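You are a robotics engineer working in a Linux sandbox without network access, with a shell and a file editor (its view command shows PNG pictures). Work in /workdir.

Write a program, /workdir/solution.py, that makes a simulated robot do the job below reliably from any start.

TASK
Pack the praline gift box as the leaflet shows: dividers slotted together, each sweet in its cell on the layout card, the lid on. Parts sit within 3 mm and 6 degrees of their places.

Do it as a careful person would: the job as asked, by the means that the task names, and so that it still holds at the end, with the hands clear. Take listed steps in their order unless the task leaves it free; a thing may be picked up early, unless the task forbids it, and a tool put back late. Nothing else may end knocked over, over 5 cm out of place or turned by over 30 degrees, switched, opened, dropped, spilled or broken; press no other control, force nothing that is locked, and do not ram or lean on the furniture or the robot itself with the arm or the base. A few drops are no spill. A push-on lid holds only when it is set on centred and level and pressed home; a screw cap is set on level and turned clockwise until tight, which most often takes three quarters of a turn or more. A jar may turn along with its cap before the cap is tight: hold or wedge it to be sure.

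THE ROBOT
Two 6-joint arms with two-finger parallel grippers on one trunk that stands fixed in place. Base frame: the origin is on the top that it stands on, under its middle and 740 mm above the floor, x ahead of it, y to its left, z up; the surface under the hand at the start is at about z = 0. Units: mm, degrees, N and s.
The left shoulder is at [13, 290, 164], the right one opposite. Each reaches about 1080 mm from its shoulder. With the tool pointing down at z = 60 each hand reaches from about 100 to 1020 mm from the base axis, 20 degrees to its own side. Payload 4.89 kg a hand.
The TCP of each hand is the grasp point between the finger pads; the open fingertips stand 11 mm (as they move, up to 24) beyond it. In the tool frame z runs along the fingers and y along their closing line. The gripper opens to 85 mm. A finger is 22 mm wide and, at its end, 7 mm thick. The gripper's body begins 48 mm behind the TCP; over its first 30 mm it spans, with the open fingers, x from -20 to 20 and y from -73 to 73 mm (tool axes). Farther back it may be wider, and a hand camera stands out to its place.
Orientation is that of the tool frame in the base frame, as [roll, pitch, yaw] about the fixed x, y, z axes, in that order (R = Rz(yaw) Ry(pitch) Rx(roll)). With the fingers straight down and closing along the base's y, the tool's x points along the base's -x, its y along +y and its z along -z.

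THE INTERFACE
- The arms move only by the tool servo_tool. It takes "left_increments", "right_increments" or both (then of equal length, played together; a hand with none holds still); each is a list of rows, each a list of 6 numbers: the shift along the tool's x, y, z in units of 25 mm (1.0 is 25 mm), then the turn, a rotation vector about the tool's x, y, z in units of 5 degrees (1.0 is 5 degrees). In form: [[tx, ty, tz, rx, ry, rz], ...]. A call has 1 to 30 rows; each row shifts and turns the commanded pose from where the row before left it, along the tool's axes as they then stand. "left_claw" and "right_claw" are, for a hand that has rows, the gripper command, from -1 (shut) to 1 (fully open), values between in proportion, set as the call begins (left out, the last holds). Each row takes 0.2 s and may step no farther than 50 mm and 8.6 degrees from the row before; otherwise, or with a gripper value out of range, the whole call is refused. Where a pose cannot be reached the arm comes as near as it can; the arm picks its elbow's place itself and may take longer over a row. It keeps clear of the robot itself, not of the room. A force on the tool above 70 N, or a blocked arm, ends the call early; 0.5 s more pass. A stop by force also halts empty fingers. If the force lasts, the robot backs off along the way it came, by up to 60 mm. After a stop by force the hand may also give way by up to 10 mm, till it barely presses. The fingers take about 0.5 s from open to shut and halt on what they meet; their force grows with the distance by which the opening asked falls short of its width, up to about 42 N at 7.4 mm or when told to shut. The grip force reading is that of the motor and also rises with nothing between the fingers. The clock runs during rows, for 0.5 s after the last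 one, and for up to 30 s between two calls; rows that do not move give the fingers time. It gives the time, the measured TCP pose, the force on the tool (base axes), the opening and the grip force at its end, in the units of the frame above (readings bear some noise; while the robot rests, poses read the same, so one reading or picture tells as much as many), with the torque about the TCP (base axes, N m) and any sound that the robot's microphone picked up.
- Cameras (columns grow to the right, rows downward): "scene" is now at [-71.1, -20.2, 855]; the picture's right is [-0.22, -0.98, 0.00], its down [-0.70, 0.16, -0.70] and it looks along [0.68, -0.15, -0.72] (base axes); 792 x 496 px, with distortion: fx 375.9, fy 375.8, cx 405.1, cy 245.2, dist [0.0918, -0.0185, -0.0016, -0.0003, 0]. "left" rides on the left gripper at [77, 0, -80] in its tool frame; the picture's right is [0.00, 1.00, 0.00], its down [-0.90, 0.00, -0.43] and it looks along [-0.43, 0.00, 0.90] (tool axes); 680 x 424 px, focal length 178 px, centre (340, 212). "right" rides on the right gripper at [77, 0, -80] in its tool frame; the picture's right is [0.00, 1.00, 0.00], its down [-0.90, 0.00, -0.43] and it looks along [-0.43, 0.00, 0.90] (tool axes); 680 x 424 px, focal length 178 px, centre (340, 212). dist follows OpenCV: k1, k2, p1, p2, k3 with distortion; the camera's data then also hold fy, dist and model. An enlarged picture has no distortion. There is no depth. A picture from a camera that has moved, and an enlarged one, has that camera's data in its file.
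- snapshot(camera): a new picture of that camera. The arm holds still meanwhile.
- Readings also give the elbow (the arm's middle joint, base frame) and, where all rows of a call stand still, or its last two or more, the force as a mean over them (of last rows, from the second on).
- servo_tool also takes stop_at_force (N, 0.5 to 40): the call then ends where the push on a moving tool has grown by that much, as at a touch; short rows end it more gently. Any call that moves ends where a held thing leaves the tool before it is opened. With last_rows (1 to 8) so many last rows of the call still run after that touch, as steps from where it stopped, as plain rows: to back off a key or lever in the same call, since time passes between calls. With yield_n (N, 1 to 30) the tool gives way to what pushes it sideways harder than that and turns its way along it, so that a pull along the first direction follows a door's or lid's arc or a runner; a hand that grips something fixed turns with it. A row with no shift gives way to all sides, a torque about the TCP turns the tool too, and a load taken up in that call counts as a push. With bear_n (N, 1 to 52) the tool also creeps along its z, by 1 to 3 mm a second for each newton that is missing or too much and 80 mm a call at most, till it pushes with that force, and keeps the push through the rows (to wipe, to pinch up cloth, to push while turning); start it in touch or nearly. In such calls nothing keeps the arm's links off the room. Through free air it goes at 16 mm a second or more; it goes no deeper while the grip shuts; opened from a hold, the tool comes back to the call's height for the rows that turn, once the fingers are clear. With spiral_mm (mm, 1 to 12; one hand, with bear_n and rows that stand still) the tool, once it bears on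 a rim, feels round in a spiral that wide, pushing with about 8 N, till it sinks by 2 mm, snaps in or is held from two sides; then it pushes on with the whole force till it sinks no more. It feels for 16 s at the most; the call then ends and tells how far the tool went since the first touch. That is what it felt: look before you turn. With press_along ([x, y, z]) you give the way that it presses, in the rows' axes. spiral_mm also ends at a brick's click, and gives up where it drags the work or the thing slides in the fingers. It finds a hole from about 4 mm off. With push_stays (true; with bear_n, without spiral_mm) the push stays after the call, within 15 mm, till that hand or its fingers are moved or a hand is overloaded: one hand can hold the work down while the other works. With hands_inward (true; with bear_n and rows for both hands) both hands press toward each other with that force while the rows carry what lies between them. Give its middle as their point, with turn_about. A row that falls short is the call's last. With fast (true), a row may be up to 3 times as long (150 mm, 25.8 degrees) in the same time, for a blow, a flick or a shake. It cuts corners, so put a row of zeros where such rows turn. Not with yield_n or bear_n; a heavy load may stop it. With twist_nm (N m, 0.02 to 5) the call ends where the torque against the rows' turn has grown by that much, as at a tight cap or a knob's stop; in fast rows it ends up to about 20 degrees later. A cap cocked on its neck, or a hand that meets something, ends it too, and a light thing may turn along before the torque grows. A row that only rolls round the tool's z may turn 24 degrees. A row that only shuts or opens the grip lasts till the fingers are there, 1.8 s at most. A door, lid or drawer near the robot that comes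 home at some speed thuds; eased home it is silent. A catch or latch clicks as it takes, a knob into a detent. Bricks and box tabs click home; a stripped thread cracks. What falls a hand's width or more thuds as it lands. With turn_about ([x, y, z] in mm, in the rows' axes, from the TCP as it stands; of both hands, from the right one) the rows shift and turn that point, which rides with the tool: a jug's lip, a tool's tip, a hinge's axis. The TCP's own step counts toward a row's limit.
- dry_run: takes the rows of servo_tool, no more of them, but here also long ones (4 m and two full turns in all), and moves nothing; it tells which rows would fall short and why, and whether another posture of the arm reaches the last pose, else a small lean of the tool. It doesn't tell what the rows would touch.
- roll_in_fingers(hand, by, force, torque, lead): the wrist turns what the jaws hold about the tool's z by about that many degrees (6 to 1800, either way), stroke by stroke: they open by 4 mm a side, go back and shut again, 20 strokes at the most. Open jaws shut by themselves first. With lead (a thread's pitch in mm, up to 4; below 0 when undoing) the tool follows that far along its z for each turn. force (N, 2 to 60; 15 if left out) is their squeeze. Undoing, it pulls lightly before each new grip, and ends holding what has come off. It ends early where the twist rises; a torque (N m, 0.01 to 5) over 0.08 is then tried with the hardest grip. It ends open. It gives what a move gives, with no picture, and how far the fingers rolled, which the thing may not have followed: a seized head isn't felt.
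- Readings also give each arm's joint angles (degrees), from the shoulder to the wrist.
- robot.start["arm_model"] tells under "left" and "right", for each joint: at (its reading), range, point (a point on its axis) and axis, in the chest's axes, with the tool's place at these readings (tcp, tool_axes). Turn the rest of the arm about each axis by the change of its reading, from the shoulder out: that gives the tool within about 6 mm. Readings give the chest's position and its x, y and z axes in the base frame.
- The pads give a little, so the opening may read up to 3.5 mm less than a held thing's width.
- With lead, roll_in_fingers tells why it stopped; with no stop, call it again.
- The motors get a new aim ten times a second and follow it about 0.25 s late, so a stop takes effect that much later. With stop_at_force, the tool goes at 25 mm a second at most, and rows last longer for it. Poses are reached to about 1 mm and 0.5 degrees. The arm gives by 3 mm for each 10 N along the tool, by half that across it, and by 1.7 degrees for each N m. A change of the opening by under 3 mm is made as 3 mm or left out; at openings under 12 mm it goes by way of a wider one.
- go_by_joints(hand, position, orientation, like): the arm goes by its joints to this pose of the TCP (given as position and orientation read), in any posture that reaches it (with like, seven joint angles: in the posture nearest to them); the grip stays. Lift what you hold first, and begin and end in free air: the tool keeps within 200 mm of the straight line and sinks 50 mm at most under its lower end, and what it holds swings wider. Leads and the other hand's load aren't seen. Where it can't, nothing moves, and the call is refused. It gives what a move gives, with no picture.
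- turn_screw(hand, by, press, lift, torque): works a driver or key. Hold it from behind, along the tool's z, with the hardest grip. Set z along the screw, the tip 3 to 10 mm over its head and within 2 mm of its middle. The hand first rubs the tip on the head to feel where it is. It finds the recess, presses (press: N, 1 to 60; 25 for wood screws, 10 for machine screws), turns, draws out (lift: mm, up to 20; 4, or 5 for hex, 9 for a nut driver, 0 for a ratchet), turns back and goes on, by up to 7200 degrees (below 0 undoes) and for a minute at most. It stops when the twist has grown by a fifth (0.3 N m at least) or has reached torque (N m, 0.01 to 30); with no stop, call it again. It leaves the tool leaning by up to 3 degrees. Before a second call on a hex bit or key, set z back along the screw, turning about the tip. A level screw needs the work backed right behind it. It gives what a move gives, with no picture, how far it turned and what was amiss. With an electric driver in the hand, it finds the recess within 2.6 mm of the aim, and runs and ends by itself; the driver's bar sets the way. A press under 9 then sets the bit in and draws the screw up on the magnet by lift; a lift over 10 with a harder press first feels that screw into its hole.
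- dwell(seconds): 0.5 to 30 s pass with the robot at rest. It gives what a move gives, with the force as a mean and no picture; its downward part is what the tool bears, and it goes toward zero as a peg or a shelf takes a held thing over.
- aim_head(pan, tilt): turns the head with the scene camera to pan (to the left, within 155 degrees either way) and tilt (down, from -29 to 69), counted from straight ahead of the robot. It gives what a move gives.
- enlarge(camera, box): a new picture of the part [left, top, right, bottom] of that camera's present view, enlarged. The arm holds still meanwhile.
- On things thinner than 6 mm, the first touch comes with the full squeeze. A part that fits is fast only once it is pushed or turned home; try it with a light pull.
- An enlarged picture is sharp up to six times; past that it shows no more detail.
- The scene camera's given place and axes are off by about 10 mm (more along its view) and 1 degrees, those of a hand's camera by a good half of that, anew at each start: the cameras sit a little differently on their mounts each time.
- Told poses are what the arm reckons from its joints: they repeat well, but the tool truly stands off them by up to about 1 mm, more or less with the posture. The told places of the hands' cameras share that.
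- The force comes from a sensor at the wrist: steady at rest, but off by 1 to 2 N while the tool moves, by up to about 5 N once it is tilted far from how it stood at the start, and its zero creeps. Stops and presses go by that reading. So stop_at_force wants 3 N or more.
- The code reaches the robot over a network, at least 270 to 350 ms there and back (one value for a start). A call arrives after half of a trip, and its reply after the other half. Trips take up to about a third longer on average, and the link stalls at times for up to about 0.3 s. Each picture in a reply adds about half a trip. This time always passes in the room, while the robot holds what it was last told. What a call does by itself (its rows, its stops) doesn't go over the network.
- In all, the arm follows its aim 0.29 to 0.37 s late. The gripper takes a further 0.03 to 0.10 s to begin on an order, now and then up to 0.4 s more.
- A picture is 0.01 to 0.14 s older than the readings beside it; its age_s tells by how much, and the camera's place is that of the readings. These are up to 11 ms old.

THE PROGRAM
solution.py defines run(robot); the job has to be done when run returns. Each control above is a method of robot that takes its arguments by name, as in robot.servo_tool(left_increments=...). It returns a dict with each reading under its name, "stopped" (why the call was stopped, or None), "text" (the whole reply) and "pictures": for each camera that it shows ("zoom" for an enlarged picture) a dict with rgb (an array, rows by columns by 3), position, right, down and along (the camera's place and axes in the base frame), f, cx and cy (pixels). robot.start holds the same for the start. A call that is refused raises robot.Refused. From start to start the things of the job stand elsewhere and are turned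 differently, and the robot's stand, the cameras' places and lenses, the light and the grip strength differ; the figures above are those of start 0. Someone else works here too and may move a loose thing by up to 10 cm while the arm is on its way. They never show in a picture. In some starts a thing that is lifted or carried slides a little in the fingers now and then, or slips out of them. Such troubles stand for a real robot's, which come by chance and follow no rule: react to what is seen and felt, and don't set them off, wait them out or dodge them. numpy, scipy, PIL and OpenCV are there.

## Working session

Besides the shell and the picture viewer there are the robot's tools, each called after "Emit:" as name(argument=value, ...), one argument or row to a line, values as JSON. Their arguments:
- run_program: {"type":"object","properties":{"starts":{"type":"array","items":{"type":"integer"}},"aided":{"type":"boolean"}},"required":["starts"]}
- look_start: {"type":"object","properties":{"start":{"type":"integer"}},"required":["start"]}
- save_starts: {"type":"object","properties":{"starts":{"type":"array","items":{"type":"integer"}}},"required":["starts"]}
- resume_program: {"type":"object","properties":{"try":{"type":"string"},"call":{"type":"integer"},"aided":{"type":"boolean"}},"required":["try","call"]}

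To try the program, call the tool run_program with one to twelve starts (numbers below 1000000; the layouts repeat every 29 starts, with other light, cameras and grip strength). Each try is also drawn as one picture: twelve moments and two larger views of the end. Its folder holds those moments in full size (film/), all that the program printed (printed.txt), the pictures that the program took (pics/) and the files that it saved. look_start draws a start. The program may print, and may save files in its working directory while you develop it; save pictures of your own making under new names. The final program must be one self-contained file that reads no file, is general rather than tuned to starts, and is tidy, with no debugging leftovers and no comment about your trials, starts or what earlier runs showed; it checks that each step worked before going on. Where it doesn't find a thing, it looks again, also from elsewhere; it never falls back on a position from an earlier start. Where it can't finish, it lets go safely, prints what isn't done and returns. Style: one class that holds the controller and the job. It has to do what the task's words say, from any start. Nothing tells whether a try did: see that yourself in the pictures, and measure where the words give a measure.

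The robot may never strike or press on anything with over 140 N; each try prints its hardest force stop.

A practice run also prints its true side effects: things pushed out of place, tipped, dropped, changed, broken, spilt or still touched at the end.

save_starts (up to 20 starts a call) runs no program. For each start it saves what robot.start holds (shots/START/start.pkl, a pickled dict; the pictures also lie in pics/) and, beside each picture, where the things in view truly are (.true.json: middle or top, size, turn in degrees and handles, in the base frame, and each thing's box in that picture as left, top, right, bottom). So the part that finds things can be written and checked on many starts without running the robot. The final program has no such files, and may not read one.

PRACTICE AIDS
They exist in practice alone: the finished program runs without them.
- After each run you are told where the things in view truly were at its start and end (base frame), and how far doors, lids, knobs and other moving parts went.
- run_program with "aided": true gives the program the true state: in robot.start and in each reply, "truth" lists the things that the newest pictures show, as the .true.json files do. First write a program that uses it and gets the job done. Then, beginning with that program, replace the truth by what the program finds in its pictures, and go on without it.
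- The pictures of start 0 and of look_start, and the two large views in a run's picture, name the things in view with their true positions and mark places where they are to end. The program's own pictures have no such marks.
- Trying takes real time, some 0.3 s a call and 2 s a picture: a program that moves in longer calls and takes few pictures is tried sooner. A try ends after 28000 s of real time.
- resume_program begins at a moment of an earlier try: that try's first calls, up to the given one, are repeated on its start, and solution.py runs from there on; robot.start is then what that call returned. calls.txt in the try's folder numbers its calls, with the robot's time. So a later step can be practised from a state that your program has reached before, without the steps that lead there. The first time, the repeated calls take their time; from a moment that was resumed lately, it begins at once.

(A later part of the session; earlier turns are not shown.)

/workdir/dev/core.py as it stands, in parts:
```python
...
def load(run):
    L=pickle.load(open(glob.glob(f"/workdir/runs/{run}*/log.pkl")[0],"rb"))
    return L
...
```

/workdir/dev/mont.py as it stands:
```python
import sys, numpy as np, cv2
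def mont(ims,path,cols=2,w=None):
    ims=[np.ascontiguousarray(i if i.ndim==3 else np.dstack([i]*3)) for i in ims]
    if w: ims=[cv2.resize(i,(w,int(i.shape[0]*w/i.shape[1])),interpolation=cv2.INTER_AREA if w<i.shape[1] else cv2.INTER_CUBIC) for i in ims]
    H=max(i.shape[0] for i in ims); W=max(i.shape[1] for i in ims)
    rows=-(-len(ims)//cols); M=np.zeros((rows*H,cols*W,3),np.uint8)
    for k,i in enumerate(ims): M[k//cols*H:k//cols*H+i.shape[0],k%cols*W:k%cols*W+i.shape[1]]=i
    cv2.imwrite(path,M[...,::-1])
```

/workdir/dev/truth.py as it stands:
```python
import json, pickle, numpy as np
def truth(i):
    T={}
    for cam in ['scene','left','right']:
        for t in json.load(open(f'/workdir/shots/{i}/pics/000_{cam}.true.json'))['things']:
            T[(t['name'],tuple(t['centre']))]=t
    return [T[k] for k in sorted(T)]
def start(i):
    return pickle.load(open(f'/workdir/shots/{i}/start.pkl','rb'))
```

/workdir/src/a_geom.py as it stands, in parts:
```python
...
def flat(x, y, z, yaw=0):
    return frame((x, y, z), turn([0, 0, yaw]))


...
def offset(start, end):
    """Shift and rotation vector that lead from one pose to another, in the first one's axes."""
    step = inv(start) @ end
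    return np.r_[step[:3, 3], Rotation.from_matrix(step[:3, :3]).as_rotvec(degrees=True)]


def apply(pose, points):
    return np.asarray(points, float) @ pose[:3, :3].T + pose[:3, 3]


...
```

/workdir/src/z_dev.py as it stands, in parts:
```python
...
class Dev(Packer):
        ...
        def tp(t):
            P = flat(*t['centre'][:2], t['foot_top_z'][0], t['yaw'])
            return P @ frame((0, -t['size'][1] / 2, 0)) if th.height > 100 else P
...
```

```bash
cd /workdir && sed -n 1,420p src/d_job.py
```

```text
# ---------------------------------------------------------------- the job

ROW_UNITS = np.array([25, 25, 25, 5, 5, 5])
ROOM = 25               # what the arm should keep from everything
LEAST_ROOM = 6          # and what it must
ABOVE_ALL = 300         # a height that clears the leaflet and the card wherever they stand
LOOKOUT = 400
SWEET_SQUEEZE = 4.2     # how far under a sweet's width the fingers are asked to shut
FIRM_PUSH = 13
TRIES = 8
UNCALIBRATED = (16, 16, 12, 3)      # how far off in x, y, z and yaw the box may seem before calibration


class Trouble(Exception):
    """A step that didn't work."""


class Packer:
    """Finds the parts, packs them in the leaflet's order and checks each step."""

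    def __init__(self, robot):
        self.robot, self.state = robot, robot.start
        self.hand = self.aim = self.held = None
        self.mount = np.eye(4)      # from the camera's told pose to its true one
        self.bias = np.eye(4)       # from the tool's pose as it reads to the pose that goes with the camera's
        self.table = 0
        self.idle_arm = np.zeros((0, 3))
        self.random = np.random.default_rng(0)
        self.mat, self.box, self.rack, self.lid = the_mat(), the_box(), the_rack(), the_lid()
        self.leaflet, self.card, self.bar, self.pralines = the_leaflet(), the_card(), the_bar(), the_pralines()
        self.dividers = [divider(True, flat(0, y, FLOOR)) for y in GUIDES]
        self.dividers += [divider(False, flat(x, SHORT_MIDDLE, FLOOR, 90)) for x in CROSSINGS]
        self.bar.place = flat(0, BAR_ROW, FLOOR)
        self.to_pack = [*self.dividers, *self.pralines, self.bar, self.lid]
        self.packed = []

    # ------------------------------------------------------------ what is known

    def known(self, *but):
        things = [self.mat, self.box, self.rack, self.leaflet, self.card, *self.to_pack]
        return [thing for thing in things if thing.pose is not None and thing not in but]

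    def bodies(self, *but):
        return [(thing.looks, self.pose() @ thing.in_hand if thing is self.held else thing.pose)
                for thing in self.known(*but)]

    def points(self, things):
        return np.vstack([np.zeros((0, 3))] + [apply(thing.pose, thing.body) for thing in things])

    def obstacles(self, *but):
        """Points on the other arm, and on the things that stand high enough to meet this one."""
        tall = [thing for thing in self.known(self.held, *but) if thing.height > 40]
        return np.vstack([self.points(tall), self.idle_arm])

    def goal(self, thing):
        """The thing's place in the box, the way round that takes the least turning."""
        place = self.box.pose @ thing.place
        turned = yaw_of(thing.pose) - yaw_of(place)
        return place @ flat(0, 0, 0, turned - (wrap(turned, thing.symmetry) if thing.symmetry else 0))

    # ------------------------------------------------------------ moving

    def use(self, hand):
        self.hand = hand
        self.aim = self.pose()

    def reading(self, name):
        return self.state[f'{self.hand}_{name}']

    def pose(self):
        rotation = Rotation.from_euler('xyz', self.reading('orientation'), degrees=True)
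        return frame(self.reading('position'), rotation.as_matrix()) @ self.bias

    def follow(self, poses, gap=None, **options):
        """Leads the tool through the poses, and tells why it stopped short if it did."""
        rows = [(offset(a, b) / ROW_UNITS).tolist() for a, b in zip([self.aim, *poses], poses)]
        if gap is not None:
            options[f'{self.hand}_claw'] = float(np.clip(2 * gap / FULL_GAP - 1, -1, 1))
        for first in range(0, len(rows), 30):
            batch = rows[first:first + 30]
            self.state = self.robot.servo_tool(**{f'{self.hand}_increments': batch}, **options)
            reached = poses[first + len(batch) - 1]
            error = offset(reached, self.pose())
            if self.state['stopped'] or abs(error).max() > 6:
                self.aim = self.pose()
                return self.state['stopped'] or 'the arm fell short'
            self.aim = reached @ twist(0.4 * error)
        return None

    def move(self, poses, **options):
        stopped = self.follow(poses, **options)
        if stopped:
            raise Trouble(stopped)

    def go(self, goal, pace=40, **options):
        self.move(sweep(self.hand, self.aim, goal, pace), **options)

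    def rise(self, height, pace=20):
        self.go(raised(self.aim, height), pace)

    def lower(self, depth, pace, force=5):
        """Goes straight down by the depth, or until the tool touches; tells how far it came."""
        start = self.pose()[2, 3]
        self.follow(sweep(self.hand, self.aim, raised(self.aim, -depth), pace), stop_at_force=force)
        return start - self.pose()[2, 3]

    def grip(self, gap):
        self.follow([self.aim] * 3, gap)

    def settle(self, goal, tolerance):
        """Brings the tool to the goal more closely than one move does, by coming back to it until it is there."""
        self.go(goal, 15)
        for attempt in range(40):
            if (abs(offset(goal, self.pose())) < np.array(tolerance) * (1 + attempt / 40)).all():
                return
            aside = raised(goal, 6) @ twist(self.random.uniform(-1, 1, 6) * [4, 4, 1, 1.5, 1.5, 1.5])
            self.move([aside, aside, goal])

    def fingertips(self, pose):
        return apply(pose, [(x, 0, FINGERTIP) for x in (-PAD_HALF_WIDTH, PAD_HALF_WIDTH)])[:, 2].min()

    def underside(self, pose):
        """The height of the lowest point of the fingers and of what they hold."""
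        lowest = apply(pose @ self.held.in_hand, self.held.body)[:, 2].min() if self.held else np.inf
        return min(lowest, self.fingertips(pose))

    def headroom(self, poses):
        """The height that the fingers and what they hold need, to pass over everything along the poses."""
        if self.leaflet.pose is None or self.card.pose is None:
            return ABOVE_ALL
        width = 15 + max(self.reading('finger_gap') / 2 + 20, self.held.radius + 10 if self.held else 0)
        tips = np.array(poses)[:, :2] @ [0, 0, FINGERTIP, 1]
        points = self.points(self.known(self.held))
        return points[KDTree(tips).query(points[:, :2])[0] < width, 2].max(initial=20) + 14

    def way_to(self, goal):
        """The lowest way to the goal on which the arm stays clear, and the room that it leaves."""
        obstacles, best = self.obstacles(), None
        wanted = min(ROOM, *clearance(self.hand, [self.aim, goal], obstacles)) - 3
        least = self.headroom([self.aim, *sweep(self.hand, self.aim, goal, 15)])
        for extra in (0, 40, 90, 150, 240):
            ends = [raised(pose, max(0, least + extra - self.underside(pose))) for pose in (self.aim, goal)]
            stops = [self.aim, *ends, goal]
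            poses = [pose for start, end in zip(stops, stops[1:]) if abs(offset(start, end)).max() > 0.01
                     for pose in sweep(self.hand, start, end, 25 if self.held else 45)] or [goal]
            way = Bag(poses=poses, room=clearance(self.hand, poses, obstacles).min())
            if best is None or way.room > best.room:
                best = way
            if way.room >= wanted:
                break
        return best

    def travel(self, goal, gap=None):
        way = self.way_to(goal)
        if way.room < 0:
            raise Trouble('the arm has no clear way')
        self.move(way.poses, gap=gap)

    # ------------------------------------------------------------ looking

    def picture(self, points, margin):
        """A picture from the hand camera, enlarged to the points and a margin round them."""
        whole = view_of(self.robot.start['pictures'][self.hand])
        corners = points + margin * np.array(list(product((-1, 1), (-1, 1), (0,))))[:, None]
        pixels = project(whole, corners, self.pose() @ CAMERA @ self.mount)
        low, high = pixels.min((0, 1)).clip(0, whole.size), pixels.max((0, 1)).clip(0, whole.size)
        half = np.maximum(high - low, whole.size / 6) / 2
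        middle = ((low + high) / 2).clip(half, whole.size - half)
        box = np.r_[middle - half, middle + half].astype(int).tolist()
        return self.robot.enlarge(camera=self.hand, box=box)['pictures']['zoom']

    def look(self, points, margin=10):
        """A view of the points; from here on the tool's pose is counted from where the camera was."""
        view = view_of(self.picture(points, margin), self.mount)
        change = inv(self.pose()) @ view.told @ inv(CAMERA)
        self.bias, self.aim = self.bias @ change, self.aim @ change
        view.fingers = [(gripper(self.reading('finger_gap')), self.pose())]
        return view

    def stand_over(self, point, distance, yaw=None, tilt=0, gap=None):
        """Brings the camera to this distance from the point, as near to the given yaw and tilt as is clear."""
        yaw = yaw_of(self.aim) if yaw is None else yaw
        eye = (CAMERA @ self.mount)[:3, 3]
        options = np.array(list(product(range(-180, 180, 15), range(-50, 51, 10), (1, 0.85))))
        poses = np.array([flat(*point, yaw + spin) @ POINT_DOWN @ frame(rotation=turn([0, lean, 0]))
                          @ frame(-eye - share * distance * UP) for spin, lean, share in options])
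        room = clearance(self.hand, poses, self.obstacles())
        costs = abs(options - [0, tilt, 1]) @ [0.2, 1.5, 100] + 5 * (ROOM - room).clip(0)
        for k in np.argsort(costs)[:200]:
            if room[k] > LEAST_ROOM and self.underside(poses[k]) >= self.headroom([poses[k]]):
                way = self.way_to(poses[k])
                if way.room > 0:
                    return self.move(way.poses, gap=gap)
        raise Trouble('there is no clear place to look from')

    # ------------------------------------------------------------ finding and measuring

    def candidates(self, view, thing, centre, reach, count):
        rivals = self.known(thing, self.mat, self.box, self.rack) if thing in self.to_pack else ()
        return search(view, thing, np.r_[centre[:2], self.table + thing.foot], reach,
                      self.points(rivals), self.bodies(thing), count)

    def recognise(self, view, thing, centre):
        """Notes the thing's pose if the view shows it close to the centre."""
        found = self.candidates(view, thing, centre, 4 * thing.step, 3)[0]
        if found.likeness > thing.sure:
            thing.pose = found.pose
        return found.likeness > thing.sure

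    def spot(self, view, thing, centre, reach):
        """Searches the view for the thing, and checks the likeliest places in enlarged pictures."""
        return any(self.recognise(self.look(apply(found.pose, thing.body), 20), thing, found.pose[:3, 3])
                   for found in self.candidates(view, thing, centre, reach, 8)[:3] if found.likeness > thing.sure - 0.2)

    def find(self, things, centre, reach, distance):
        """Searches for the things round the centre, from one standpoint after another."""
        missing = list(things)
        facing = yaw_of(self.box.pose if self.box.pose is not None else self.mat.pose) - 90
        for x, y, spin in ((0, 0, 0), (0, 0, 180), (0, 1, 0), (0, -1, 0), (0, 1, 180), (0, -1, 180),
                           (1, 0, 90), (-1, 0, -90), (0, 2.5, 30), (0, -2.5, -30)):
            point = apply(flat(*centre[:2], 0, facing), np.array([x, y, 0]) * min(reach, 200))
            try:
                self.stand_over(point, distance, facing + spin, gap=None if self.held else FULL_GAP)
            except Trouble:
                continue
            view = self.look(point[None], reach + 30)
            missing = [thing for thing in missing if not self.spot(view, thing, point, reach)]
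            if not missing:
                return
        raise Trouble('could not find the ' + ', the '.join(thing.name for thing in missing))

    def measure(self, thing, views, spans=(9, 9, 4)):
        """Fits the thing's pose to the views, and tells whether they bear it out.

        One view tells its place; two tell its height as well, and the slant of all but a sweet.
        """
        moves = [X, Y] + [YAW] * (thing.period > 1)
        spans = spans and spans[:len(moves)]
        if len(views) > 1:
            moves += [Z] if thing.soft else [PITCH, Z, ROLL]
        method = triangulate if len(views) > 1 else fit
        result = method(views, thing.parts, thing.pose, np.array(moves), spans, self.bodies(thing), thing.ground)
        if result.support > 0.45:
            self.shift(thing, result.pose)
        return result.support > 0.45

    def shift(self, thing, pose):
        """Notes a thing's new pose; what is packed goes along with the box."""
        if thing is self.box:
            for content in self.packed:
                content.pose = pose @ inv(thing.pose) @ content.pose
        thing.pose = pose

    def inspect(self, thing, spin=0):
        """Views of the thing: one from straight above, or one from either side of it."""
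        views = []
        yaw = yaw_of(self.aim) + wrap(yaw_of(thing.pose) - yaw_of(self.aim), thing.period)
        for aside in thing.standpoints:
            self.stand_over(apply(flat(*thing.pose[:3, 3], yaw), (0, aside, thing.height / 2)),
                            160 + 0.7 * thing.radius, yaw + spin, gap=None if self.held else 50)
            views.append(self.look(self.points([self.box if self.boxed(thing) else thing]), 20))
        return views

    def locate(self, thing):
        """Measures the thing, and searches for it if it is no longer where it was."""
        for attempt in range(4):
            views = self.inspect(thing, 60 * attempt)
            if self.boxed(thing) and thing not in (self.box, self.lid):
                self.measure(self.box, views[:1], (3, 3, 2))
            if self.boxed(thing) or self.recognise(views[0], thing, thing.pose[:3, 3]):
                if self.measure(thing, views):
                    return views
            self.find([thing], thing.pose[:3, 3], 130, 300)
        raise Trouble(f'could not measure the {thing.name}')

    def boxed(self, thing):
        return (abs(apply(inv(self.box.pose), thing.pose[:3, 3])[:2]) < 60).all()

    def face(self, thing, views, yaws, spans=None):
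        """Turns a thing's pose by that one of the yaws at which the views show its key parts."""
        supports = np.zeros(len(yaws))
        for (k, yaw), view in product(enumerate(yaws), views):
            pose = thing.pose @ flat(0, 0, 0, yaw)
            if spans:
                pose = fit([view], thing.parts, pose, np.array([X, Y, Z, YAW]), spans, (), thing.ground).pose
            supports[k] += fit([view], thing.key, pose, np.array([X, Y]), None, [(thing.parts, pose)], GOLD).support
        thing.pose = thing.pose @ flat(0, 0, 0, yaws[supports.argmax()])
        return supports

    def find_mat(self):
        """Searches all cameras' pictures for the mat, with the hands high up at one lookout after another."""
        for hand in SIDES:
            self.use(hand)
            self.rise(max(LOOKOUT - self.underside(self.aim), 0), 45)
        for x, y in ((520, 330), (420, 520), (560, 140), (300, 300)):
            found = []
            for hand, side in SIDES.items():
                self.use(hand)
                self.travel(hold(x, -side * y, LOOKOUT, 180), FULL_GAP)
            for camera in (*SIDES, 'scene'):
                view = view_of(self.robot.snapshot(camera=camera)['pictures'][camera])
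                found += search(view, self.mat, np.array([550., 0, 0]), 700)
            best = max(found, key=lambda candidate: candidate.likeness)
            if best.likeness > self.mat.sure:
                self.mat.pose = best.pose
                return
        raise Trouble('could not find the mat')

    def choose_hand(self):
        """The hand on the mat's side does the job, and the other waits out of its way."""
        worker, idle = sorted(SIDES, key=lambda hand: norm(shoulder(hand) - self.mat.pose[:3, 3]))
        self.use(idle)
        self.travel(hold(420, -560 * SIDES[idle], LOOKOUT, 180))
        self.idle_arm = upper_arm(idle, self.pose())
        self.use(worker)

    def calibrate(self):
        """Finds how the hand camera truly sits, from views of the box from several sides."""
        box, views = self.box, []
        ahead = bearing(box.pose[:3, 3] - shoulder(self.hand))
        for aside, spin, tilt, distance in ((0, 90, 0, 200), (90, 180, 0, 190), (-90, 180, 0, 190),
                                            (0, 180, 20, 260), (0, 270, 0, 190), (0, 215, -20, 200)):
            self.stand_over(apply(box.pose, (aside, 0, 10)), distance, ahead + spin, tilt, FULL_GAP)
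            views.append(self.look(self.points([box]), 16))
        self.face(box, views[:1], (0, 90, 180, 270), UNCALIBRATED)
        for spans in (UNCALIBRATED, (2, 2)):
            outlines = []
            for view in views:
                view.pose = view.told @ self.mount
                rough = fit([view], box.parts, box.pose, np.array([X, Y, Z, YAW]), spans, (), box.ground)
                outlines += fit([view], box.parts, rough.pose, np.eye(6), None, (), box.ground).outlines
            weights = np.concatenate([edges.weight for edges in outlines])
            for scale in (20, 2, 0.4):
                x = solve(lambda x: np.concatenate([
                    misfit(edges, box.pose @ twist(x[6:]), edges.view.told @ self.mount @ twist(x[:6]))
                    for edges in outlines]), weights, 12, scale)
                self.mount, box.pose = self.mount @ twist(x[:6]), box.pose @ twist(x[6:])
        for view in views:
            view.pose = view.told @ self.mount
        box.pose = level(box.pose)
        self.table = box.pose[2, 3] - MAT_TOP
        return all(self.measure(box, [view], None) for view in views[::-1])

    def read_card(self):
        """Gives each praline the cell in which the card shows its colour, and sorts them row by row."""
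        discs = apply(self.card.pose @ SHEET, DISCS)
        for spin in (-90, 90, -45, 45, 0):
            self.stand_over(apply(self.card.pose, (0, -140, 0)), 340, yaw_of(self.card.pose) - 90 + spin)
            view = self.look(discs, 25)
            if in_sight(view, discs, self.bodies(self.card)).all():
                break
        else:
            raise Trouble('could not read the layout card')
        seen = sample(cv2.blur(view.shades, (15, 15)), project(view, discs)[None])[0]
        printed = shades([LAYOUT[praline.name] for praline in self.pralines])
        costs = norm((seen - seen.mean(0))[:, None] - (printed - printed.mean(0)), axis=2)
        self.pralines = [self.pralines[k] for k in linear_sum_assignment(costs)[1]]
        for praline, cell in zip(self.pralines, CELLS):
            praline.place = flat(*cell, FLOOR)
        self.to_pack = [*self.dividers, *self.pralines, self.bar, self.lid]

    def survey(self):
        self.find_mat()
        self.choose_hand()
        self.find([self.box], self.mat.pose[:3, 3], 110, 420)
        view = self.look(self.points([self.box]), 25)
        self.measure(self.box, [view], (12, 12, 5))
        self.face(self.box, [view], (0, 90, 180, 270), UNCALIBRATED)
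        middle = self.box.pose[:3, 3]
        self.find([self.leaflet, self.card], middle, 600, 420)
        for _ in range(3):
            if self.calibrate():
                break
            self.mount = np.eye(4)
            self.find([self.box], middle, 130, 300)
        else:
            raise Trouble('could not calibrate the hand camera')
        self.mat.pose[2, 3] = self.table
        self.find([self.leaflet, self.card, self.mat, self.rack, self.lid, *self.pralines[:3]], middle, 560, 380)
        self.read_card()
        seen = [praline.pose[:3, 3] for praline in self.pralines if praline.pose is not None]
        unseen = [praline for praline in self.pralines if praline.pose is None]
        self.find([*unseen, self.bar], np.median(seen, axis=0), 150, 280)
        self.find(self.dividers[::-1], self.rack.pose[:3, 3], 90, 240)

    # ------------------------------------------------------------ picking and placing

    def opening(self, thing):
        return thing.width + (12 if thing.soft else 18)

    def best_grip(self, thing):
        """The tool's pose in the thing's frame that leaves most room at both ends, and that room."""
        options, grips = grips_of(thing)
        poses = np.array([raised(end, lift) @ grips for end in (thing.pose, self.goal(thing)) for lift in (0, 45)])
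        room = np.min([clearance(self.hand, each, self.obstacles(thing)) for each in poses], axis=0)
        near = self.points([other for other in self.known(thing) if other in self.to_pack])
        fingers = np.array([finger_room(pose, self.opening(thing), near) for pose in poses[0]])
        worth = (np.minimum(room, ROOM) + 3 * np.minimum(fingers, 6) - 0.02 * abs(posture(self.hand, poses[0]).roll)
                 - abs(options) @ [0.15, 0, 0, 0.4] - 100 * (room < LEAST_ROOM))
        return grips[worth.argmax()], room[worth.argmax()]

    def slides(self):
        """Ways to slide the lid by a spot near its rim, each with the pose in which the lid trails after it."""
        lid, others = self.lid, self.points(self.known(self.lid))
        others = others[others[:, 2] < lid.height]

        def overlap(pose):
            return (LID_HALF - abs(apply(inv(pose), others)[:, :2])).min(1).max()

        spots = [np.r_[(LID_HALF - 11) * side, LID_TOP] for side in product((-1, 0, 1), repeat=2)]
        spots.sort(key=lambda spot: norm(apply(lid.pose, spot) - shoulder(self.hand)))
        allowed = max(overlap(lid.pose), 0) + 2
        for spot, heading in product(spots[:3], range(0, 360, 15)):
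            pose, start, step = lid.pose, apply(lid.pose, spot), turn([0, 0, heading]) @ [15, 0, 0]
            for end in start + np.arange(1, 10)[:, None] * step:
                swing = np.degrees(np.cross(pose[:3, :3] @ spot, step)[2] / LID_TRAIL ** 2)
                pose = flat(*end, yaw_of(pose) + swing) @ frame(-spot)
                if overlap(pose) > allowed:
```

```bash
cd /workdir && sed -n 420,610p src/d_job.py; cat src/z_dev.py; cat dev/sum.py dev/tr.sh dev/ed.py
```

```text
                if overlap(pose) > allowed:
                    break
                yield Bag(start=start, end=end, pose=pose)

    def plan_slide(self):
        """The tool's first and last pose for the slide that brings the lid's bow best within reach."""
        obstacles, grips = self.obstacles(self.lid), grips_of(self.lid)[1]
        slides, best = list(self.slides()), Bag(worth=-np.inf)
        for slide in slides:
            room = clearance(self.hand, slide.pose @ grips[::2], obstacles).max()
            slide.worth = min(room, ROOM + 10) - 0.05 * norm(slide.end - slide.start)
        for slide in sorted(slides, key=lambda slide: -slide.worth)[:60]:
            outward = bearing(slide.start - shoulder(self.hand))
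            tools = np.array([press(outward + spin, lean) for spin in range(-40, 41, 10) for lean in range(20, 51, 5)])
            room = np.min([clearance(self.hand, frame(point) @ tools, obstacles)
                           for point in np.linspace(slide.start, slide.end, 4)], axis=0)
            slide.worth += 3 * min(room.max() - 2 * LEAST_ROOM, 0)
            if room.max() > 0 and slide.worth > best.worth:
                best, tool = slide, tools[room.argmax()]
        if best.worth == -np.inf:
            raise Trouble('the lid is out of reach')
        return frame(best.start) @ tool, frame(best.end) @ tool, best.pose

    def draw_in_lid(self):
        """Slides a lid that lies out of reach towards the arm, with the shut fingertips pressed on its top."""
        first, last, pose = self.plan_slide()
        self.travel(raised(first, 25), 0)
        if not self.measure(self.lid, [self.look(self.points([self.lid]))], None):
            raise Trouble('the lid has moved')
        self.go(raised(first, 7), 10)
        self.lower(11, 1, 3)
        way = sweep(self.hand, self.aim, frame((last - first)[:3, 3]) @ self.aim, 5)
        self.follow([self.aim] * 3 + way, bear_n=4, press_along=(-self.aim[2, :3]).tolist())
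        self.aim, self.lid.pose = self.pose(), pose
        self.rise(30, 10)

    def holding(self, thing):
        return self.reading('finger_gap') > 0.6 * thing.width and self.reading('grip_force') > 2.5

    def pick(self, thing, views):
        if thing.key and self.face(thing, views, (0, 180)).max() < 0.4:
            raise Trouble(f'could not see the notches of the {thing.name}')
        grip, room = self.best_grip(thing)
        if room < LEAST_ROOM:
            raise Trouble(f'the {thing.name} is out of reach')
        over = thing.height + 18 - self.underside(grip)
        self.travel(raised(thing.pose @ grip, over), self.opening(thing))
        if not self.measure(thing, [self.look(self.points([thing]))], None):
            raise Trouble(f'the {thing.name} has moved')
        self.settle(raised(thing.pose @ grip, over - 12), (1, 0.4, 1, 9, 9, 0.5))
        depth = self.pose()[2, 3] - (thing.pose @ grip)[2, 3]
        if self.lower(depth, 3) < depth - 2:
            raise Trouble(f'the fingers met something over the {thing.name}')
        self.grip(thing.width - SWEET_SQUEEZE if thing.soft else 0)
        if not self.holding(thing):
            raise Trouble(f'the fingers missed the {thing.name}')
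        thing.home = thing.pose if thing.home is None else thing.home
        thing.in_hand = inv(grip @ twist(offset(thing.pose @ grip, self.pose()) * (X + Z + PITCH)))
        self.held = thing
        self.rise(12, 4)

    def measure_held(self, view):
        """Notes how the held thing now sits in the fingers."""
        thing, tool = self.held, self.pose()
        if not self.holding(thing):
            raise Trouble(f'the {thing.name} slipped out')
        moves, spans = (np.eye(6), (5, 1.5)) if thing is self.lid else (Y[None], None)
        result = fit([view], moved(thing.in_hand, thing.parts), tool, moves, spans, self.bodies(thing), CREAM)
        if result.support > 0.45:
            thing.in_hand = inv(tool) @ result.pose @ thing.in_hand

    def align(self, thing, height):
        """Brings the held thing to the height over its place, until a picture shows it there."""
        leeway = np.array([0.7, 0.7, 1.5, 9, 9, 9] if thing.soft else [0.5, 0.4, 1.5, 9, 9, 0.3])
        for attempt in range(8):
            view = self.look(self.points([self.box]))
            if thing is not self.lid and not self.measure(self.box, [view], (3, 3, 2)):
                return False
            self.measure_held(view)
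            tool = raised(self.goal(thing), height) @ inv(thing.in_hand)
            if (abs(offset(tool, self.pose())) < leeway * (1 + attempt / 8)).all():
                break
            self.settle(tool, 0.8 * leeway)
        return True

    def set_down(self, thing, goal, drop=0):
        """Lowers the held thing to the goal, or to the drop height over it, and lets go if it came that far."""
        depth = (self.pose() @ thing.in_hand - goal)[2, 3] - drop
        left = depth - self.lower(depth + (0 if drop else 3), 1, 6)
        if thing in self.dividers and 2 < left < 9:
            left -= self.lower(left + 3, 1, FIRM_PUSH)
        if left > 3:
            self.rise(depth - left, 4)
            return False
        self.release(thing.width + (5 if thing.soft else 13), goal)
        return True

    def release(self, gap, pose):
        self.grip(gap)
        self.held.pose, self.held = pose, None
        self.rise(30, 10)

    def check_box_beside_lid(self, height):
        """Measures the box with the held lid drawn aside, as it hides the box once it is over it."""
        tool = raised(self.goal(self.lid), height) @ inv(self.lid.in_hand)
        self.travel(frame(-90 * unit(tool[:3, 0] * [1, 1, 0])) @ tool)
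        if not self.measure(self.box, [self.look(self.points([self.box]))], (3, 3, 2)):
            self.locate(self.box)

    def place(self, thing):
        entry = 29 if thing is self.lid else 23
        for _ in range(3):
            if thing is self.lid:
                self.check_box_beside_lid(entry + 10)
            tool = self.goal(thing) @ inv(thing.in_hand)
            self.travel(raised(tool, entry))
            drop = self.box.pose[2, 3] + DIVIDER_TOP + 1 - self.fingertips(tool) if thing.soft else 0
            if not self.align(thing, entry):
                self.locate(self.box)
            elif self.set_down(thing, self.goal(thing), drop):
                return
        raise Trouble(f'the {thing.name} did not go all the way down')

    def in_place(self, thing):
        error = offset(self.goal(thing), thing.pose)
        return norm(error[:2]) < 2.5 and abs(error[2]) < 3 and abs(error[5]) < 4.5 and slant(thing.pose) < 4

    def let_go(self):
        """Puts what the hand still holds back where it came from, and draws the hand up.

        A divider is pressed square on the rack's top, beside its slot.
        """
        thing = self.held
        if thing is None:
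            self.grip(self.reading('finger_gap') + 10)
            return self.rise(30, 10)
        upright = thing in self.dividers
        pose = thing.home @ flat(0, 10, RACK_TOP - RACK_SLOT) if upright else thing.home
        if self.holding(thing):
            self.follow(self.way_to(raised(pose, 22) @ inv(thing.in_hand)).poses)
        if self.holding(thing):
            self.lower(25, 1, FIRM_PUSH if upright else 4)
        else:
            pose = level(self.pose() @ thing.in_hand)
            pose[2, 3] = self.table + thing.foot
        self.release(self.opening(thing), pose)

    def pack(self, thing):
        for _ in range(TRIES):
            try:
                views = self.locate(thing)
                if self.in_place(thing):
                    self.packed.append(thing)
                    return
                if thing is self.lid and self.best_grip(thing)[1] < 1.5 * LEAST_ROOM:
                    self.draw_in_lid()
                else:
                    self.pick(thing, views)
                    self.place(thing)
            except Trouble as trouble:
                print(f'Trying again: {trouble}.')
                self.let_go()
        raise Trouble(f'the {thing.name} would not go into its place')

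    def check_contents(self):
        """Looks over all that is packed, and sees again to whatever seems out of place."""
        views = self.locate(self.box)
        for thing in list(self.packed):
            if not (self.measure(thing, views, (3, 3, 2)) and self.in_place(thing)):
                self.packed.remove(thing)
                self.pack(thing)

    def run(self):
        try:
            self.survey()
            for thing in self.to_pack[:-1]:
                self.pack(thing)
            self.check_contents()
            self.pack(self.lid)
            self.rise(80)
            print('The box is packed and its lid is on.')
        except Trouble as trouble:
            left = ', '.join(thing.name for thing in self.to_pack if thing not in self.packed)
            print(f'Gave up: {trouble}. Not packed: {left}.')


def run(robot):
    Packer(robot).run()


# ================================================================ dev harness
import pickle, time, traceback
np.set_printoptions(precision=2, suppress=True, linewidth=200)
ALIAS = {'box': 'gift box', 'lid': 'ribboned lid', 'leaflet': 'praline leaflet'}
_fit = fit
LAST = {}


def fit(*a, **k):
    r = _fit(*a, **k); LAST['fit'] = r; return r


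_search = search


def search(*a, **k):
    r = _search(*a, **k); LAST['search'] = r[0]; return r


class Spy:
    def __init__(s, robot, dev): s.r, s.d, s.start, s.Refused, s.n = robot, dev, robot.start, robot.Refused, 0
    def __getattr__(s, name):
        def call(**k):
            r = getattr(s.r, name)(**k); s.n += 1; s.clock = r.get('clock', 0) or getattr(s, 'clock', 0)
            s.d.note(r)
            if r.get('stopped') and 'as much as was asked' not in r['stopped']: s.d.say('STOP', r['stopped'])
            if name in ('snapshot', 'enlarge'):
                p = r['pictures']['zoom' if name == 'enlarge' else k['camera']]
                fr = [f.name for f in traceback.extract_stack()[:-1] if f.name not in ('look', 'picture', '<genexpr>', '<listcomp>')]
                s.d.log.append(dict(tag=fr[-1], stack=fr[-4:], n=s.n, pic=p, cam=k['camera'], hand=s.d.hand, pose=s.d.pose(), mount=s.d.mount, gap=s.d.reading('finger_gap'),
                                    truth=r.get('truth'), cur=s.d.cur, table=s.d.table, held=(s.d.held.in_hand if s.d.held else None), poses=[(t.name, t.pose.copy()) for t in s.d.known()]))
            return r
        return call


class Dev(Packer):
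    def __init__(s, robot):
        s.log, s.truth, s.cur, s.lines = [], {}, '', []
        super().__init__(Spy(robot, s)); s.note(robot.start)
    def say(s, *a): s.lines.append(f'[{s.robot.n} #{len(s.log)}] ' + ' '.join(map(str, a)))
    def note(s, r):
        T = r.get('truth') or []
        for n in set(t['name'] for t in T): s.truth[n] = [t for t in T if t['name'] == n]
    def err(s, th, pose=None):
        pose = th.pose if pose is None else pose
        c = s.truth.get(ALIAS.get(th.name, th.name))
        if not c or pose is None: return ''
        def tp(t):
            P = flat(*t['centre'][:2], t['foot_top_z'][0], t['yaw'])
            return P @ frame((0, -t['size'][1] / 2, 0)) if th.height > 100 else P
        t = min(c, key=lambda t: norm(tp(t)[:2, 3] - pose[:2, 3])); e = offset(tp(t), pose); e[5] = wrap(e[5], getattr(th, 'symmetry', 360) or 1e-3)
        return f"err {e[[0, 1, 2, 5]].round(1)}" + (f" TILT {t['tilt']}" if t['tilt'] else '')
    def candidates(s, view, th, c, r, n):
        f = super().candidates(view, th, c, r, n); s.say('spot' if n > 3 else '  recog', th.name, '; '.join(f'{g.likeness:.2f} ' + s.err(th, g.pose) for g in f[:2 if n > 3 else 1])); return f
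    def measure(s, th, views, *a, **k):
        before = th.pose; ok = super().measure(th, views, *a, **k); f = LAST['fit']
        s.say('measure', th.name, len(views), ok, f'{f.support:.2f}', 'moved', offset(before, f.pose)[[0, 1, 2, 5]].round(1), s.err(th, f.pose), f'slant {slant(f.pose):.1f}' if len(views) > 1 else ''); return ok
    def face(s, th, *a):
        r = super().face(th, *a); s.say('face', th.name, np.array(r), s.err(th)); return r
    def calibrate(s):
        r = super().calibrate(); s.say('mount', offset(np.eye(4), s.mount), 'table', round(s.table, 2)); return r
    def plan_slide(s):
        a, b, p = super().plan_slide(); s.say('NOTE slide', (b - a)[:2, 3].round(), 'swing', round(yaw_of(p) - yaw_of(s.lid.pose))); return a, b, p
    def best_grip(s, th):
        g, room = super().best_grip(th)
        s.say('grip', th.name, g[:3, 3].round(), 'lean', round(np.degrees(np.arccos(min(1, -g[2, 2])))), 'room', round(room))
        return g, room
    def grip(s, gap):
        g0 = s.reading('finger_gap'); super().grip(gap)
        if gap < g0 and (gap < 1 or s.reading('grip_force') > 0.25): s.say('gap', round(gap, 1), '->', s.reading('finger_gap'), s.reading('grip_force'))
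    def lower(s, depth, *a):
        d = super().lower(depth, *a); s.say('lower', round(depth, 1), '->', round(d, 1), s.reading('force')); return d
    def measure_held(s, view):
        th = s.held; b = th.in_hand; e0 = s.err(th, s.pose() @ b); super().measure_held(view); f = LAST['fit']
        d = f.pose @ b; d = np.r_[apply(inv(s.pose()), d[:3, 3]) - b[:3, 3], offset(s.pose(), f.pose)[3:]]
        s.say('inhand', s.reading('finger_gap'), s.reading('grip_force'), f'{f.support:.2f} slid', d.round(1), s.err(th, s.pose() @ th.in_hand))
    def set_down(s, th, goal, *a):
        s.say('set_down off', offset(goal, s.pose() @ th.in_hand).round(1)); return super().set_down(th, goal, *a)
    def in_place(s, th):
        r = super().in_place(th); e = offset(s.goal(th), th.pose)[[0, 1, 2, 5]]; pass
        if norm(e[:2]) < 30: s.say('IN PLACE', th.name, r, e.round(1))
        return r
    def let_go(s):
        s.say('LET GO', traceback.format_exc().strip().split('\n')[-1]); super().let_go()
    def pack(s, th):
        s.cur = th.name; s.say('=====', th.name); super().pack(th)


def run(robot):
    d = Dev(robot); t0 = time.time()
    try: d.run()
    finally:
        open('trace.txt', 'w').write('\n'.join(d.lines) + '\n')
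        for l in d.log: l['pic'] = dict(l['pic'], rgb=None, png=cv2.imencode('.jpg', l['pic']['rgb'][..., ::-1], [1, 97, cv2.IMWRITE_JPEG_SAMPLING_FACTOR, cv2.IMWRITE_JPEG_SAMPLING_FACTOR_444])[1])
        pickle.dump(d.log, open('log.pkl', 'wb')); print('calls', d.robot.n, 'pics', len(d.log), 'cpu', round(time.process_time()), 'wall', round(time.time() - t0))
import sys,glob,re
for d in sorted(glob.glob(f'/workdir/runs/{sys.argv[1]}*'),key=lambda d:int(d.split('start')[1])):
    try: T=open(d+'/trace.txt').read().split('\n')
    except Exception: print(d,'no trace'); continue
    o=[]
    for t in T:
        m=re.match(r'\[(\d+) #(\d+)\] (.*)',t)
        if not m: continue
        n,k,b=m.groups(); b=re.sub(r' +',' ',b).replace('[ ','[').replace(' ]',']').replace(' divider','D').replace(' praline','').replace('<run_path>.Trouble: ','').replace('; the commanded pose is now the measured one','')
        if b.startswith('====='): o.append('\n  '+b[6:11]+':')
        elif b.startswith('gap') and not b.startswith('gap 0'): o.append(b.split()[-1]+'N')
        elif b.startswith('IN PLACE'): o.append(('ok' if 'True' in b else f'NOT#{k}')+b[b.index('['):])
        elif b.startswith('STOP'): o.append(f'STOP@{n}#{k}('+('left' if 'left the tool' in b else b[5:60])+')')
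        elif b.startswith('LET GO') and 'left the tool' not in b: o.append(f'LETGO@{n}#{k}({b[7:50]})')
        elif b.startswith('lower'):
            w=b.split()
            if float(w[3])<float(w[1])-5: o.append(f'jam@{n}({w[1]}>{w[3]})')
        elif b.startswith('NOTE'): o.append(f'{b[5:]}@{n}#{k}')
    s=' '.join(o)
    print(d.split('/')[-1],s if len(sys.argv)>2 else '\n'.join(l for l in s.split('\n') if re.search('STOP|LETGO|NOT|jam|@',l)))
#!/bin/bash
# tr.sh RUN  -> compact trace
for r in /workdir/runs/$1*; do echo "#### $r"; sed -n '/mount/p;/=====/,$p' $r/trace.txt | sed -e 's/  */ /g; s/\[ /[/g; s/ \]/]/g; s/<run_path>.Trouble: //; s/the commanded pose is now the measured one//; s/ divider/D/; s/ praline//; s/measure/m/' | cut -c1-${2:-150}; done
V='/workdir/src/b_vision.py'; J='/workdir/src/d_job.py'; D='/workdir/src/z_dev.py'; G='/workdir/src/a_geom.py'; M='/workdir/src/c_models.py'
def sub(f,a,b):
    s=open(f).read(); assert s.count(a)==1,(f,a,s.count(a)); open(f,'w').write(s.replace(a,b))
def between(f,a,b,new):
    s=open(f).read(); assert s.count(a)==1,(a,s.count(a)); i=s.index(a); j=s.index(b,i+1); open(f,'w').write(s[:i]+new+s[j:])
```

```bash
cd /workdir && cat dev/off.py dev/core.py dev/showlog.py; ls runs | tail -20; du -sh runs; df -h . | tail -1
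```

```text
from core import *
exec(open('/workdir/src/d_job.py').read())
STAND={i:'A' for i in (0,1,2,4,7,8,11,12,13,15,21,23)}; STAND.update({i:'B' for i in (3,5,10,24,26)}); CS=(6,9,14,16,17,18,19,20,22,25,27,28); STAND.update({i:'C' for i in CS})
def world(i,packed=True):
    p=Packer(Bag(start=start(i))); T=truth(i); p.hand='right' if STAND[i]=='A' else 'left'
    g=lambda n:[t for t in T if t['name']==n]
    for th in (p.box,p.lid,p.leaflet,p.card,p.bar,*p.pralines): th.pose=(lambda c: tp(c[0]) if c else flat(800,-150,0,135))(g(ALIAS.get(th.name,th.name)))
    D=g('long divider')+g('short divider')
    for th,t in zip(p.dividers,D): th.pose=tp(t)
    p.rack.pose=flat(*np.mean([t['centre'][:2] for t in D],0),0,D[0]['yaw'])
    for th,c in zip(p.pralines,CELLS): th.place=flat(*c,FLOOR)
    if packed:
        for th in p.to_pack[:-1]: th.pose=p.box.pose@th.place
    idle='left' if p.hand=='right' else 'right'; p.idle_arm=upper_arm(idle,hold(420,-560*SIDES[idle],400,180))
    return p
def restore(run,k,L=None):
    """Packer as at picture #k of a run."""
    L=L or load(run); l=L[k-1]; i=int(run.split('start')[1])%29
    p=Packer(Bag(start=start(i))); p.hand=l['hand']; p.mount=l['mount']; p.table=l['table']; pool=[p.mat,p.box,p.rack,p.leaflet,p.card,*p.to_pack]
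    for n,P in l['poses']:
        th=[t for t in pool if t.name==n and t.pose is None][0]; th.pose=P
    for th,c in zip([[q for q in p.pralines if q.name==n][0] for n in LAYOUT],CELLS): th.place=flat(*c,FLOOR)
    idle='left' if p.hand=='right' else 'right'; p.idle_arm=upper_arm(idle,hold(420,-560*SIDES[idle],400,180))
    v=lv(l); p.aim=v.tool; p.pose=lambda: p.aim; p.state={p.hand+'_finger_gap':l['gap']}
    p.cur=[t for t in p.to_pack if t.name==l['cur']]; p.cur=p.cur[0] if p.cur else None
    if l['held'] is not None: p.held=p.cur; p.held.in_hand=l['held']
    return p,v,L
import sys,glob,pickle
for f in ('a_geom','b_vision','c_models'): exec(open(f'/workdir/src/{f}.py').read())
from mont import *
from truth import *
np.set_printoptions(precision=2,suppress=True,linewidth=200)
def tp(t):
    P=flat(*t['centre'][:2],t['foot_top_z'][0],t['yaw'])
    return P@frame((0,-t['size'][1]/2,0)) if t['name'] in('praline leaflet','layout card') else P
ALIAS={'box':'gift box','lid':'ribboned lid','leaflet':'praline leaflet','mat':'gift box'}
def err(th,pose,T):
    c=[tp(t) for t in T if t['name']==ALIAS.get(th.name,th.name)]
    if not c: return None
    P=min(c,key=lambda P:norm(P[:2,3]-pose[:2,3])); e=offset(P,pose); e[5]=wrap(e[5],th.period) if th.period>1 else 0; return e
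from showlog import rgb
def load(run):
    L=pickle.load(open(glob.glob(f"/workdir/runs/{run}*/log.pkl")[0],"rb"))
    return L
def lv(l):
    rgb(l); v=view_of(l["pic"],l["mount"]); v.fingers=[(gripper(l["gap"]),v.told@inv(CAMERA))] if l["cam"]==l["hand"] else []; v.tool=v.told@inv(CAMERA); v.rgb=l["pic"]["rgb"]; return v
def draw(v,outs=(),pose=None):
    im=v.rgb.copy()
    for e in outs:
        if e.view is not v: continue
        ok=(abs(misfit(e,pose))<.3+.7/e.scale)&(e.weight>.3)
        for p,o in zip(project(v,apply(pose,e.points)),ok): cv2.circle(im,tuple((p*16).round().astype(int)),16,(0,255,0) if o else (255,0,0),-1,cv2.LINE_AA,4)
    return im
import sys,pickle,glob
sys.path.insert(0,'/workdir/dev')
from mont import *
def rgb(l):
    p=l['pic']
    if p['rgb'] is None: p['rgb']=np.ascontiguousarray(cv2.imdecode(p['png'],1)[...,::-1])
    return p['rgb']
if __name__=='__main__':
    run=sys.argv[1]; sel=sys.argv[2].split(',')
    S=[]
    for f in sorted(glob.glob(f'/workdir/runs/{run}*/log.pkl')):
        L=pickle.load(open(f,'rb'))
        for i,l in enumerate(L):
            if any(s=='all' or s==l['tag'] or s==str(i+1) or ('-' in s and int(s.split('-')[0])<=i+1<=int(s.split('-')[1])) or s==l['tag']+':'+l.get('cur','')[:4] for s in sel): S.append((f.split('/')[-2][9:],i+1,l))
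    cols=int(sys.argv[3]) if len(sys.argv)>3 else 3; W=min(680,1680//cols); H=W*424//680; ims=[]
    for n,i,l in S[:40]:
        im=rgb(l); k=min(W/im.shape[1],H/im.shape[0]); im=cv2.resize(im,None,fx=k,fy=k,interpolation=cv2.INTER_AREA)
        cv2.putText(im,f"{n}#{i} {l['tag']}",(3,14),0,.5,(255,0,0),1); ims.append(im)
    mont(ims,'/workdir/dev/a.png',cols); print([rgb(l).shape[:2] for _,_,l in S[:40]])
028_start3
028_start4
029_start0
029_start1
029_start2
029_start3
029_start4
029_start5
030_start0
030_start1
030_start2
030_start4
031_start5
032_start16
032_start25
032_start9
033_start20
033_start25
033_start27
033_start9
2.6G	runs
/dev/vda        252G  4.2G   77G   6% /
```

View /workdir/start0/pics/000_scene.png

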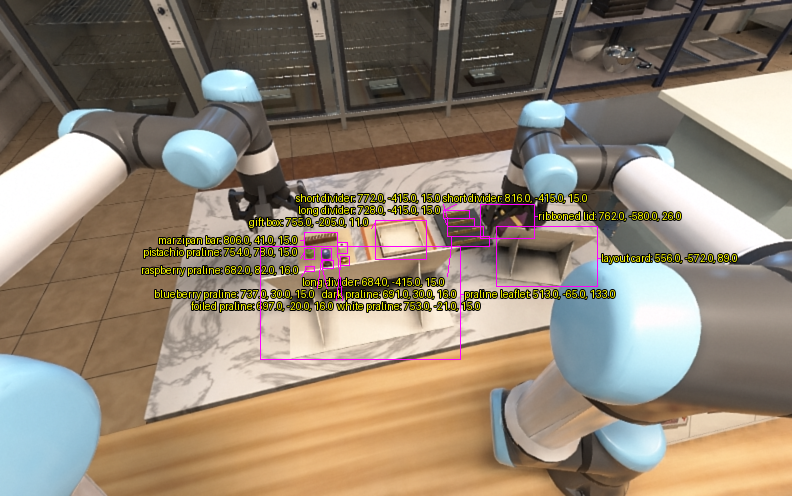

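```bash
cd /workdir && python3 dev/showlog.py 033_start9 find 3 | cut -c1-200; cat > dev/w1.py <<'E'
from off import *
import collections
R=collections.defaultdict(list)
for i in range(29):
    T=truth(i); b=[t for t in T if t['name']=='gift box']
    if not b: continue
    B=tp(b[0])
    lf=[t for t in T if t['name']=='praline leaflet']
    if lf and apply(inv(B),tp(lf[0])[:3,3])[1]<0: B=B@flat(0,0,0,180)
    for t in T:
        e=offset(B,tp(t)); R[t['name']].append([e[0],e[1],e[2],e[5]])
for n,v in R.items():
    v=np.array(v); print(f'{n:20}',len(v),v.min(0).round(),v.max(0).round(), round(norm(v[:,:2],axis=1).max()))
E
cd dev && python3 w1.py
```

```text
[(424, 680), (424, 680), (424, 680), (424, 680), (424, 680), (424, 680), (424, 680), (424, 680), (424, 680), (424, 680), (424, 680), (424, 680), (424, 680), (424, 680), (424, 680), (424, 680), (424, 6
blueberry praline    29 [209. -57.   1. -20.] [251.  47.   1.  16.] 252
dark praline         29 [208.  11.   1. -26.] [254.  95.   1.  15.] 262
foiled praline       29 [147.  26.   1. -14.] [198.  94.   1.  17.] 211
gift box             29 [-0. -0.  0. -0.] [0. 0. 0. 0.] 0
layout card          27 [-393.   81.   -2.  -37.] [-161.  262.   -2.   32.] 416
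long divider         58 [-239.   -2.    3.  -10.] [-190.  100.    3.    6.] 244
marzipan bar         29 [ 207. -106.    1.  -17.] [257. -16.   1.  13.] 266
pistachio praline    29 [266. -60.   1. -26.] [316.  54.   1.  23.] 316
praline leaflet      29 [ 74.  94.  -2. -14.] [241. 176.  -2.  11.] 281
raspberry praline    29 [262.  -1.   1. -26.] [315. 105.   1.  10.] 316
ribboned lid         29 [-461. -115.   -2.  -32.] [-351.  127.   -2.   40.] 461
short divider        58 [-235.  -90.    3.  -10.] [-192.   13.    3.    6.] 240
white praline        29 [166. -40.   1. -16.] [204.  44.   1.  13.] 204
stamp leaflet        1 [-548.  596.   -2.  180.] [-548.  596.   -2.  180.] 810
```

View /workdir/dev/a.png

```text
read_image /workdir/dev/a.png failed: ret.returncode=1, ret.stderr=b'convert: the picture is 1680x4886 pixels; each side may be at most 4096\n'
```

```bash
cd /workdir && grep -n "spot\|mount" runs/033_start9/trace.txt | head -30 | cut -c1-110; python3 - <<'E'
import pickle
L=pickle.load(open('/workdir/runs/033_start9/log.pkl','rb'))
print([(i+1,l['tag'],l['cur'][:4]) for i,l in enumerate(L) if l['tag']=='find'][:14], len(L))
E
```

```text
1:[10 #4] spot box 0.65 err [ 3.1 -4.6  0.  -1.1]; 0.57 err [11.2 -6.2  0.  -1.5]
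5:[14 #7] spot leaflet 0.86 err [-0.9 -7.5  0.  -1.3]; 0.63 err [  0.5  29.5   0.  174.4]
7:[15 #8] spot layout card 0.64 err [ 6.8 -9.9  0.  -0.8]; 0.44 err [ 334.5 -301.9    0.   -58.8]
16:[28 #15] mount [ 1.07  6.43 -4.11 -0.19  0.47 -0.13] table 0.96
17:[30 #16] spot leaflet 0.80 err [-2.1  1.   1.  -1. ]; 0.58 err [ -6.7  29.1   1.  174.4]
19:[31 #17] spot layout card 0.58 err [ 219.5 -383.9    1.   -16.1]; 0.49 err [ 338.3 -384.3    1.     1.4]
22:[33 #19] spot mat 0.84 ; 0.61 
24:[34 #20] spot rack 0.85 ; 0.71 
26:[35 #21] spot lid 0.93 err [-1.  -0.3  1.   0.4]; 0.84 err [ 4.8 -0.2  1.   1.5]
28:[36 #22] spot raspberry praline 0.88 err [-4.5 -1.5  1.  -0. ]; 0.88 err [-4.5 -1.5  1.  -0. ]
30:[37 #23] spot pistachio praline 0.50 err [-916.2  188.7    1.    -0. ]; 0.49 err [-915.3  178.7    1.    -0
34:[40 #26] spot blueberry praline 0.89 err [ -1.3   0.4   1.  -18.6]; 0.81 err [ -5.    1.3   1.  -18.6]
36:[43 #28] spot layout card 0.40 err [ 307.4 -195.6    1.   169.6]; 0.37 err [ 419.9 -298.6    1.    -8.7]
37:[43 #28] spot pistachio praline 0.48 err [-931.3 -126.3    1.    -0. ]; 0.44 err [ 315.5 -169.     1.    -0
40:[47 #31] spot layout card 0.91 err [-6.8  4.3  1.  -0.9]; 0.91 err [-10.3   6.    1.   -2. ]
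42:[48 #32] spot pistachio praline 0.69 err [-2.   0.1  1.  -0. ]; 0.50 err [352.4 337.3   1.   -0. ]
44:[55 #35] spot dark praline 0.86 err [ 2.4 -1.4  1.  -0. ]; 0.82 err [ 4.  -4.1  1.  -0. ]
46:[56 #36] spot white praline 0.80 err [-0.3  1.1  1.  -2.1]; 0.56 err [15.8  4.1  1.  22.2]
48:[57 #37] spot foiled praline 0.81 err [ 0.6  0.2  1.  -0. ]; 0.78 err [ 3.8 -2.4  1.  -0. ]
50:[58 #38] spot marzipan bar 0.68 err [0.4 3.1 1.  0. ]; 0.60 err [10.6  3.2  1.   0. ]
52:[61 #40] spot short divider 0.89 err [-0.5  0.4  1.  -0.5]; 0.88 err [ 0.6  0.7  1.  -0.5]
54:[62 #41] spot short divider 0.85 err [-0.6  0.4  1.   0. ]; 0.81 err [-2.7  0.4  1.   0. ]
56:[63 #42] spot long divider 0.69 err [-1.   0.8  1.  -0. ]; 0.69 err [-1.7  0.7  1.  -0. ]
58:[64 #43] spot long divider 0.64 err [ 91.7 -33.3   1.   88.6]; 0.63 err [ 91.6 -28.2   1.   88.6]
62:[71 #47] spot long divider 0.66 err [-0.7  0.8  1.  -0.4]; 0.43 err [137.8  -2.1   1.   -2.7]
227:[305 #119] spot marzipan bar 0.73 err [-0.1  0.3  1.  -0.6]; 0.55 err [9.8 0.2 1.  0. ]
230:[312 #123] spot marzipan bar 0.73 err [-0.6  0.3  1.   0. ]; 0.55 err [ 9.8  0.2  1.  -0.6]
233:[319 #127] spot marzipan bar 0.73 err [-0.6  0.3  1.  -0.6]; 0.55 err [ 9.7  0.3  1.  -0.6]
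236:[328 #131] spot marzipan bar 0.73 err [-0.1  0.3  1.   0. ]; 0.56 err [10.2  0.3  1.  -0.6]
240:[337 #135] spot marzipan bar 0.73 err [-0.1  0.8  1.  -0.6]; 0.55 err [ 9.7  0.3  1.  -0.6]
[(4, 'find', ''), (7, 'find', ''), (16, 'find', ''), (28, 'find', ''), (31, 'find', ''), (35, 'find', ''), (40, 'find', ''), (47, 'find', 'long'), (119, 'find', 'marz'), (123, 'find', 'marz'), (127, 'find', 'marz'), (131, 'find', 'marz'), (135, 'find', 'marz'), (139, 'find', 'marz')] 244
```

```bash
cd /workdir && python3 dev/showlog.py 033_start9 16,31,35,40 2
```

```text
[(424, 680), (424, 680), (424, 680), (424, 680)]
```

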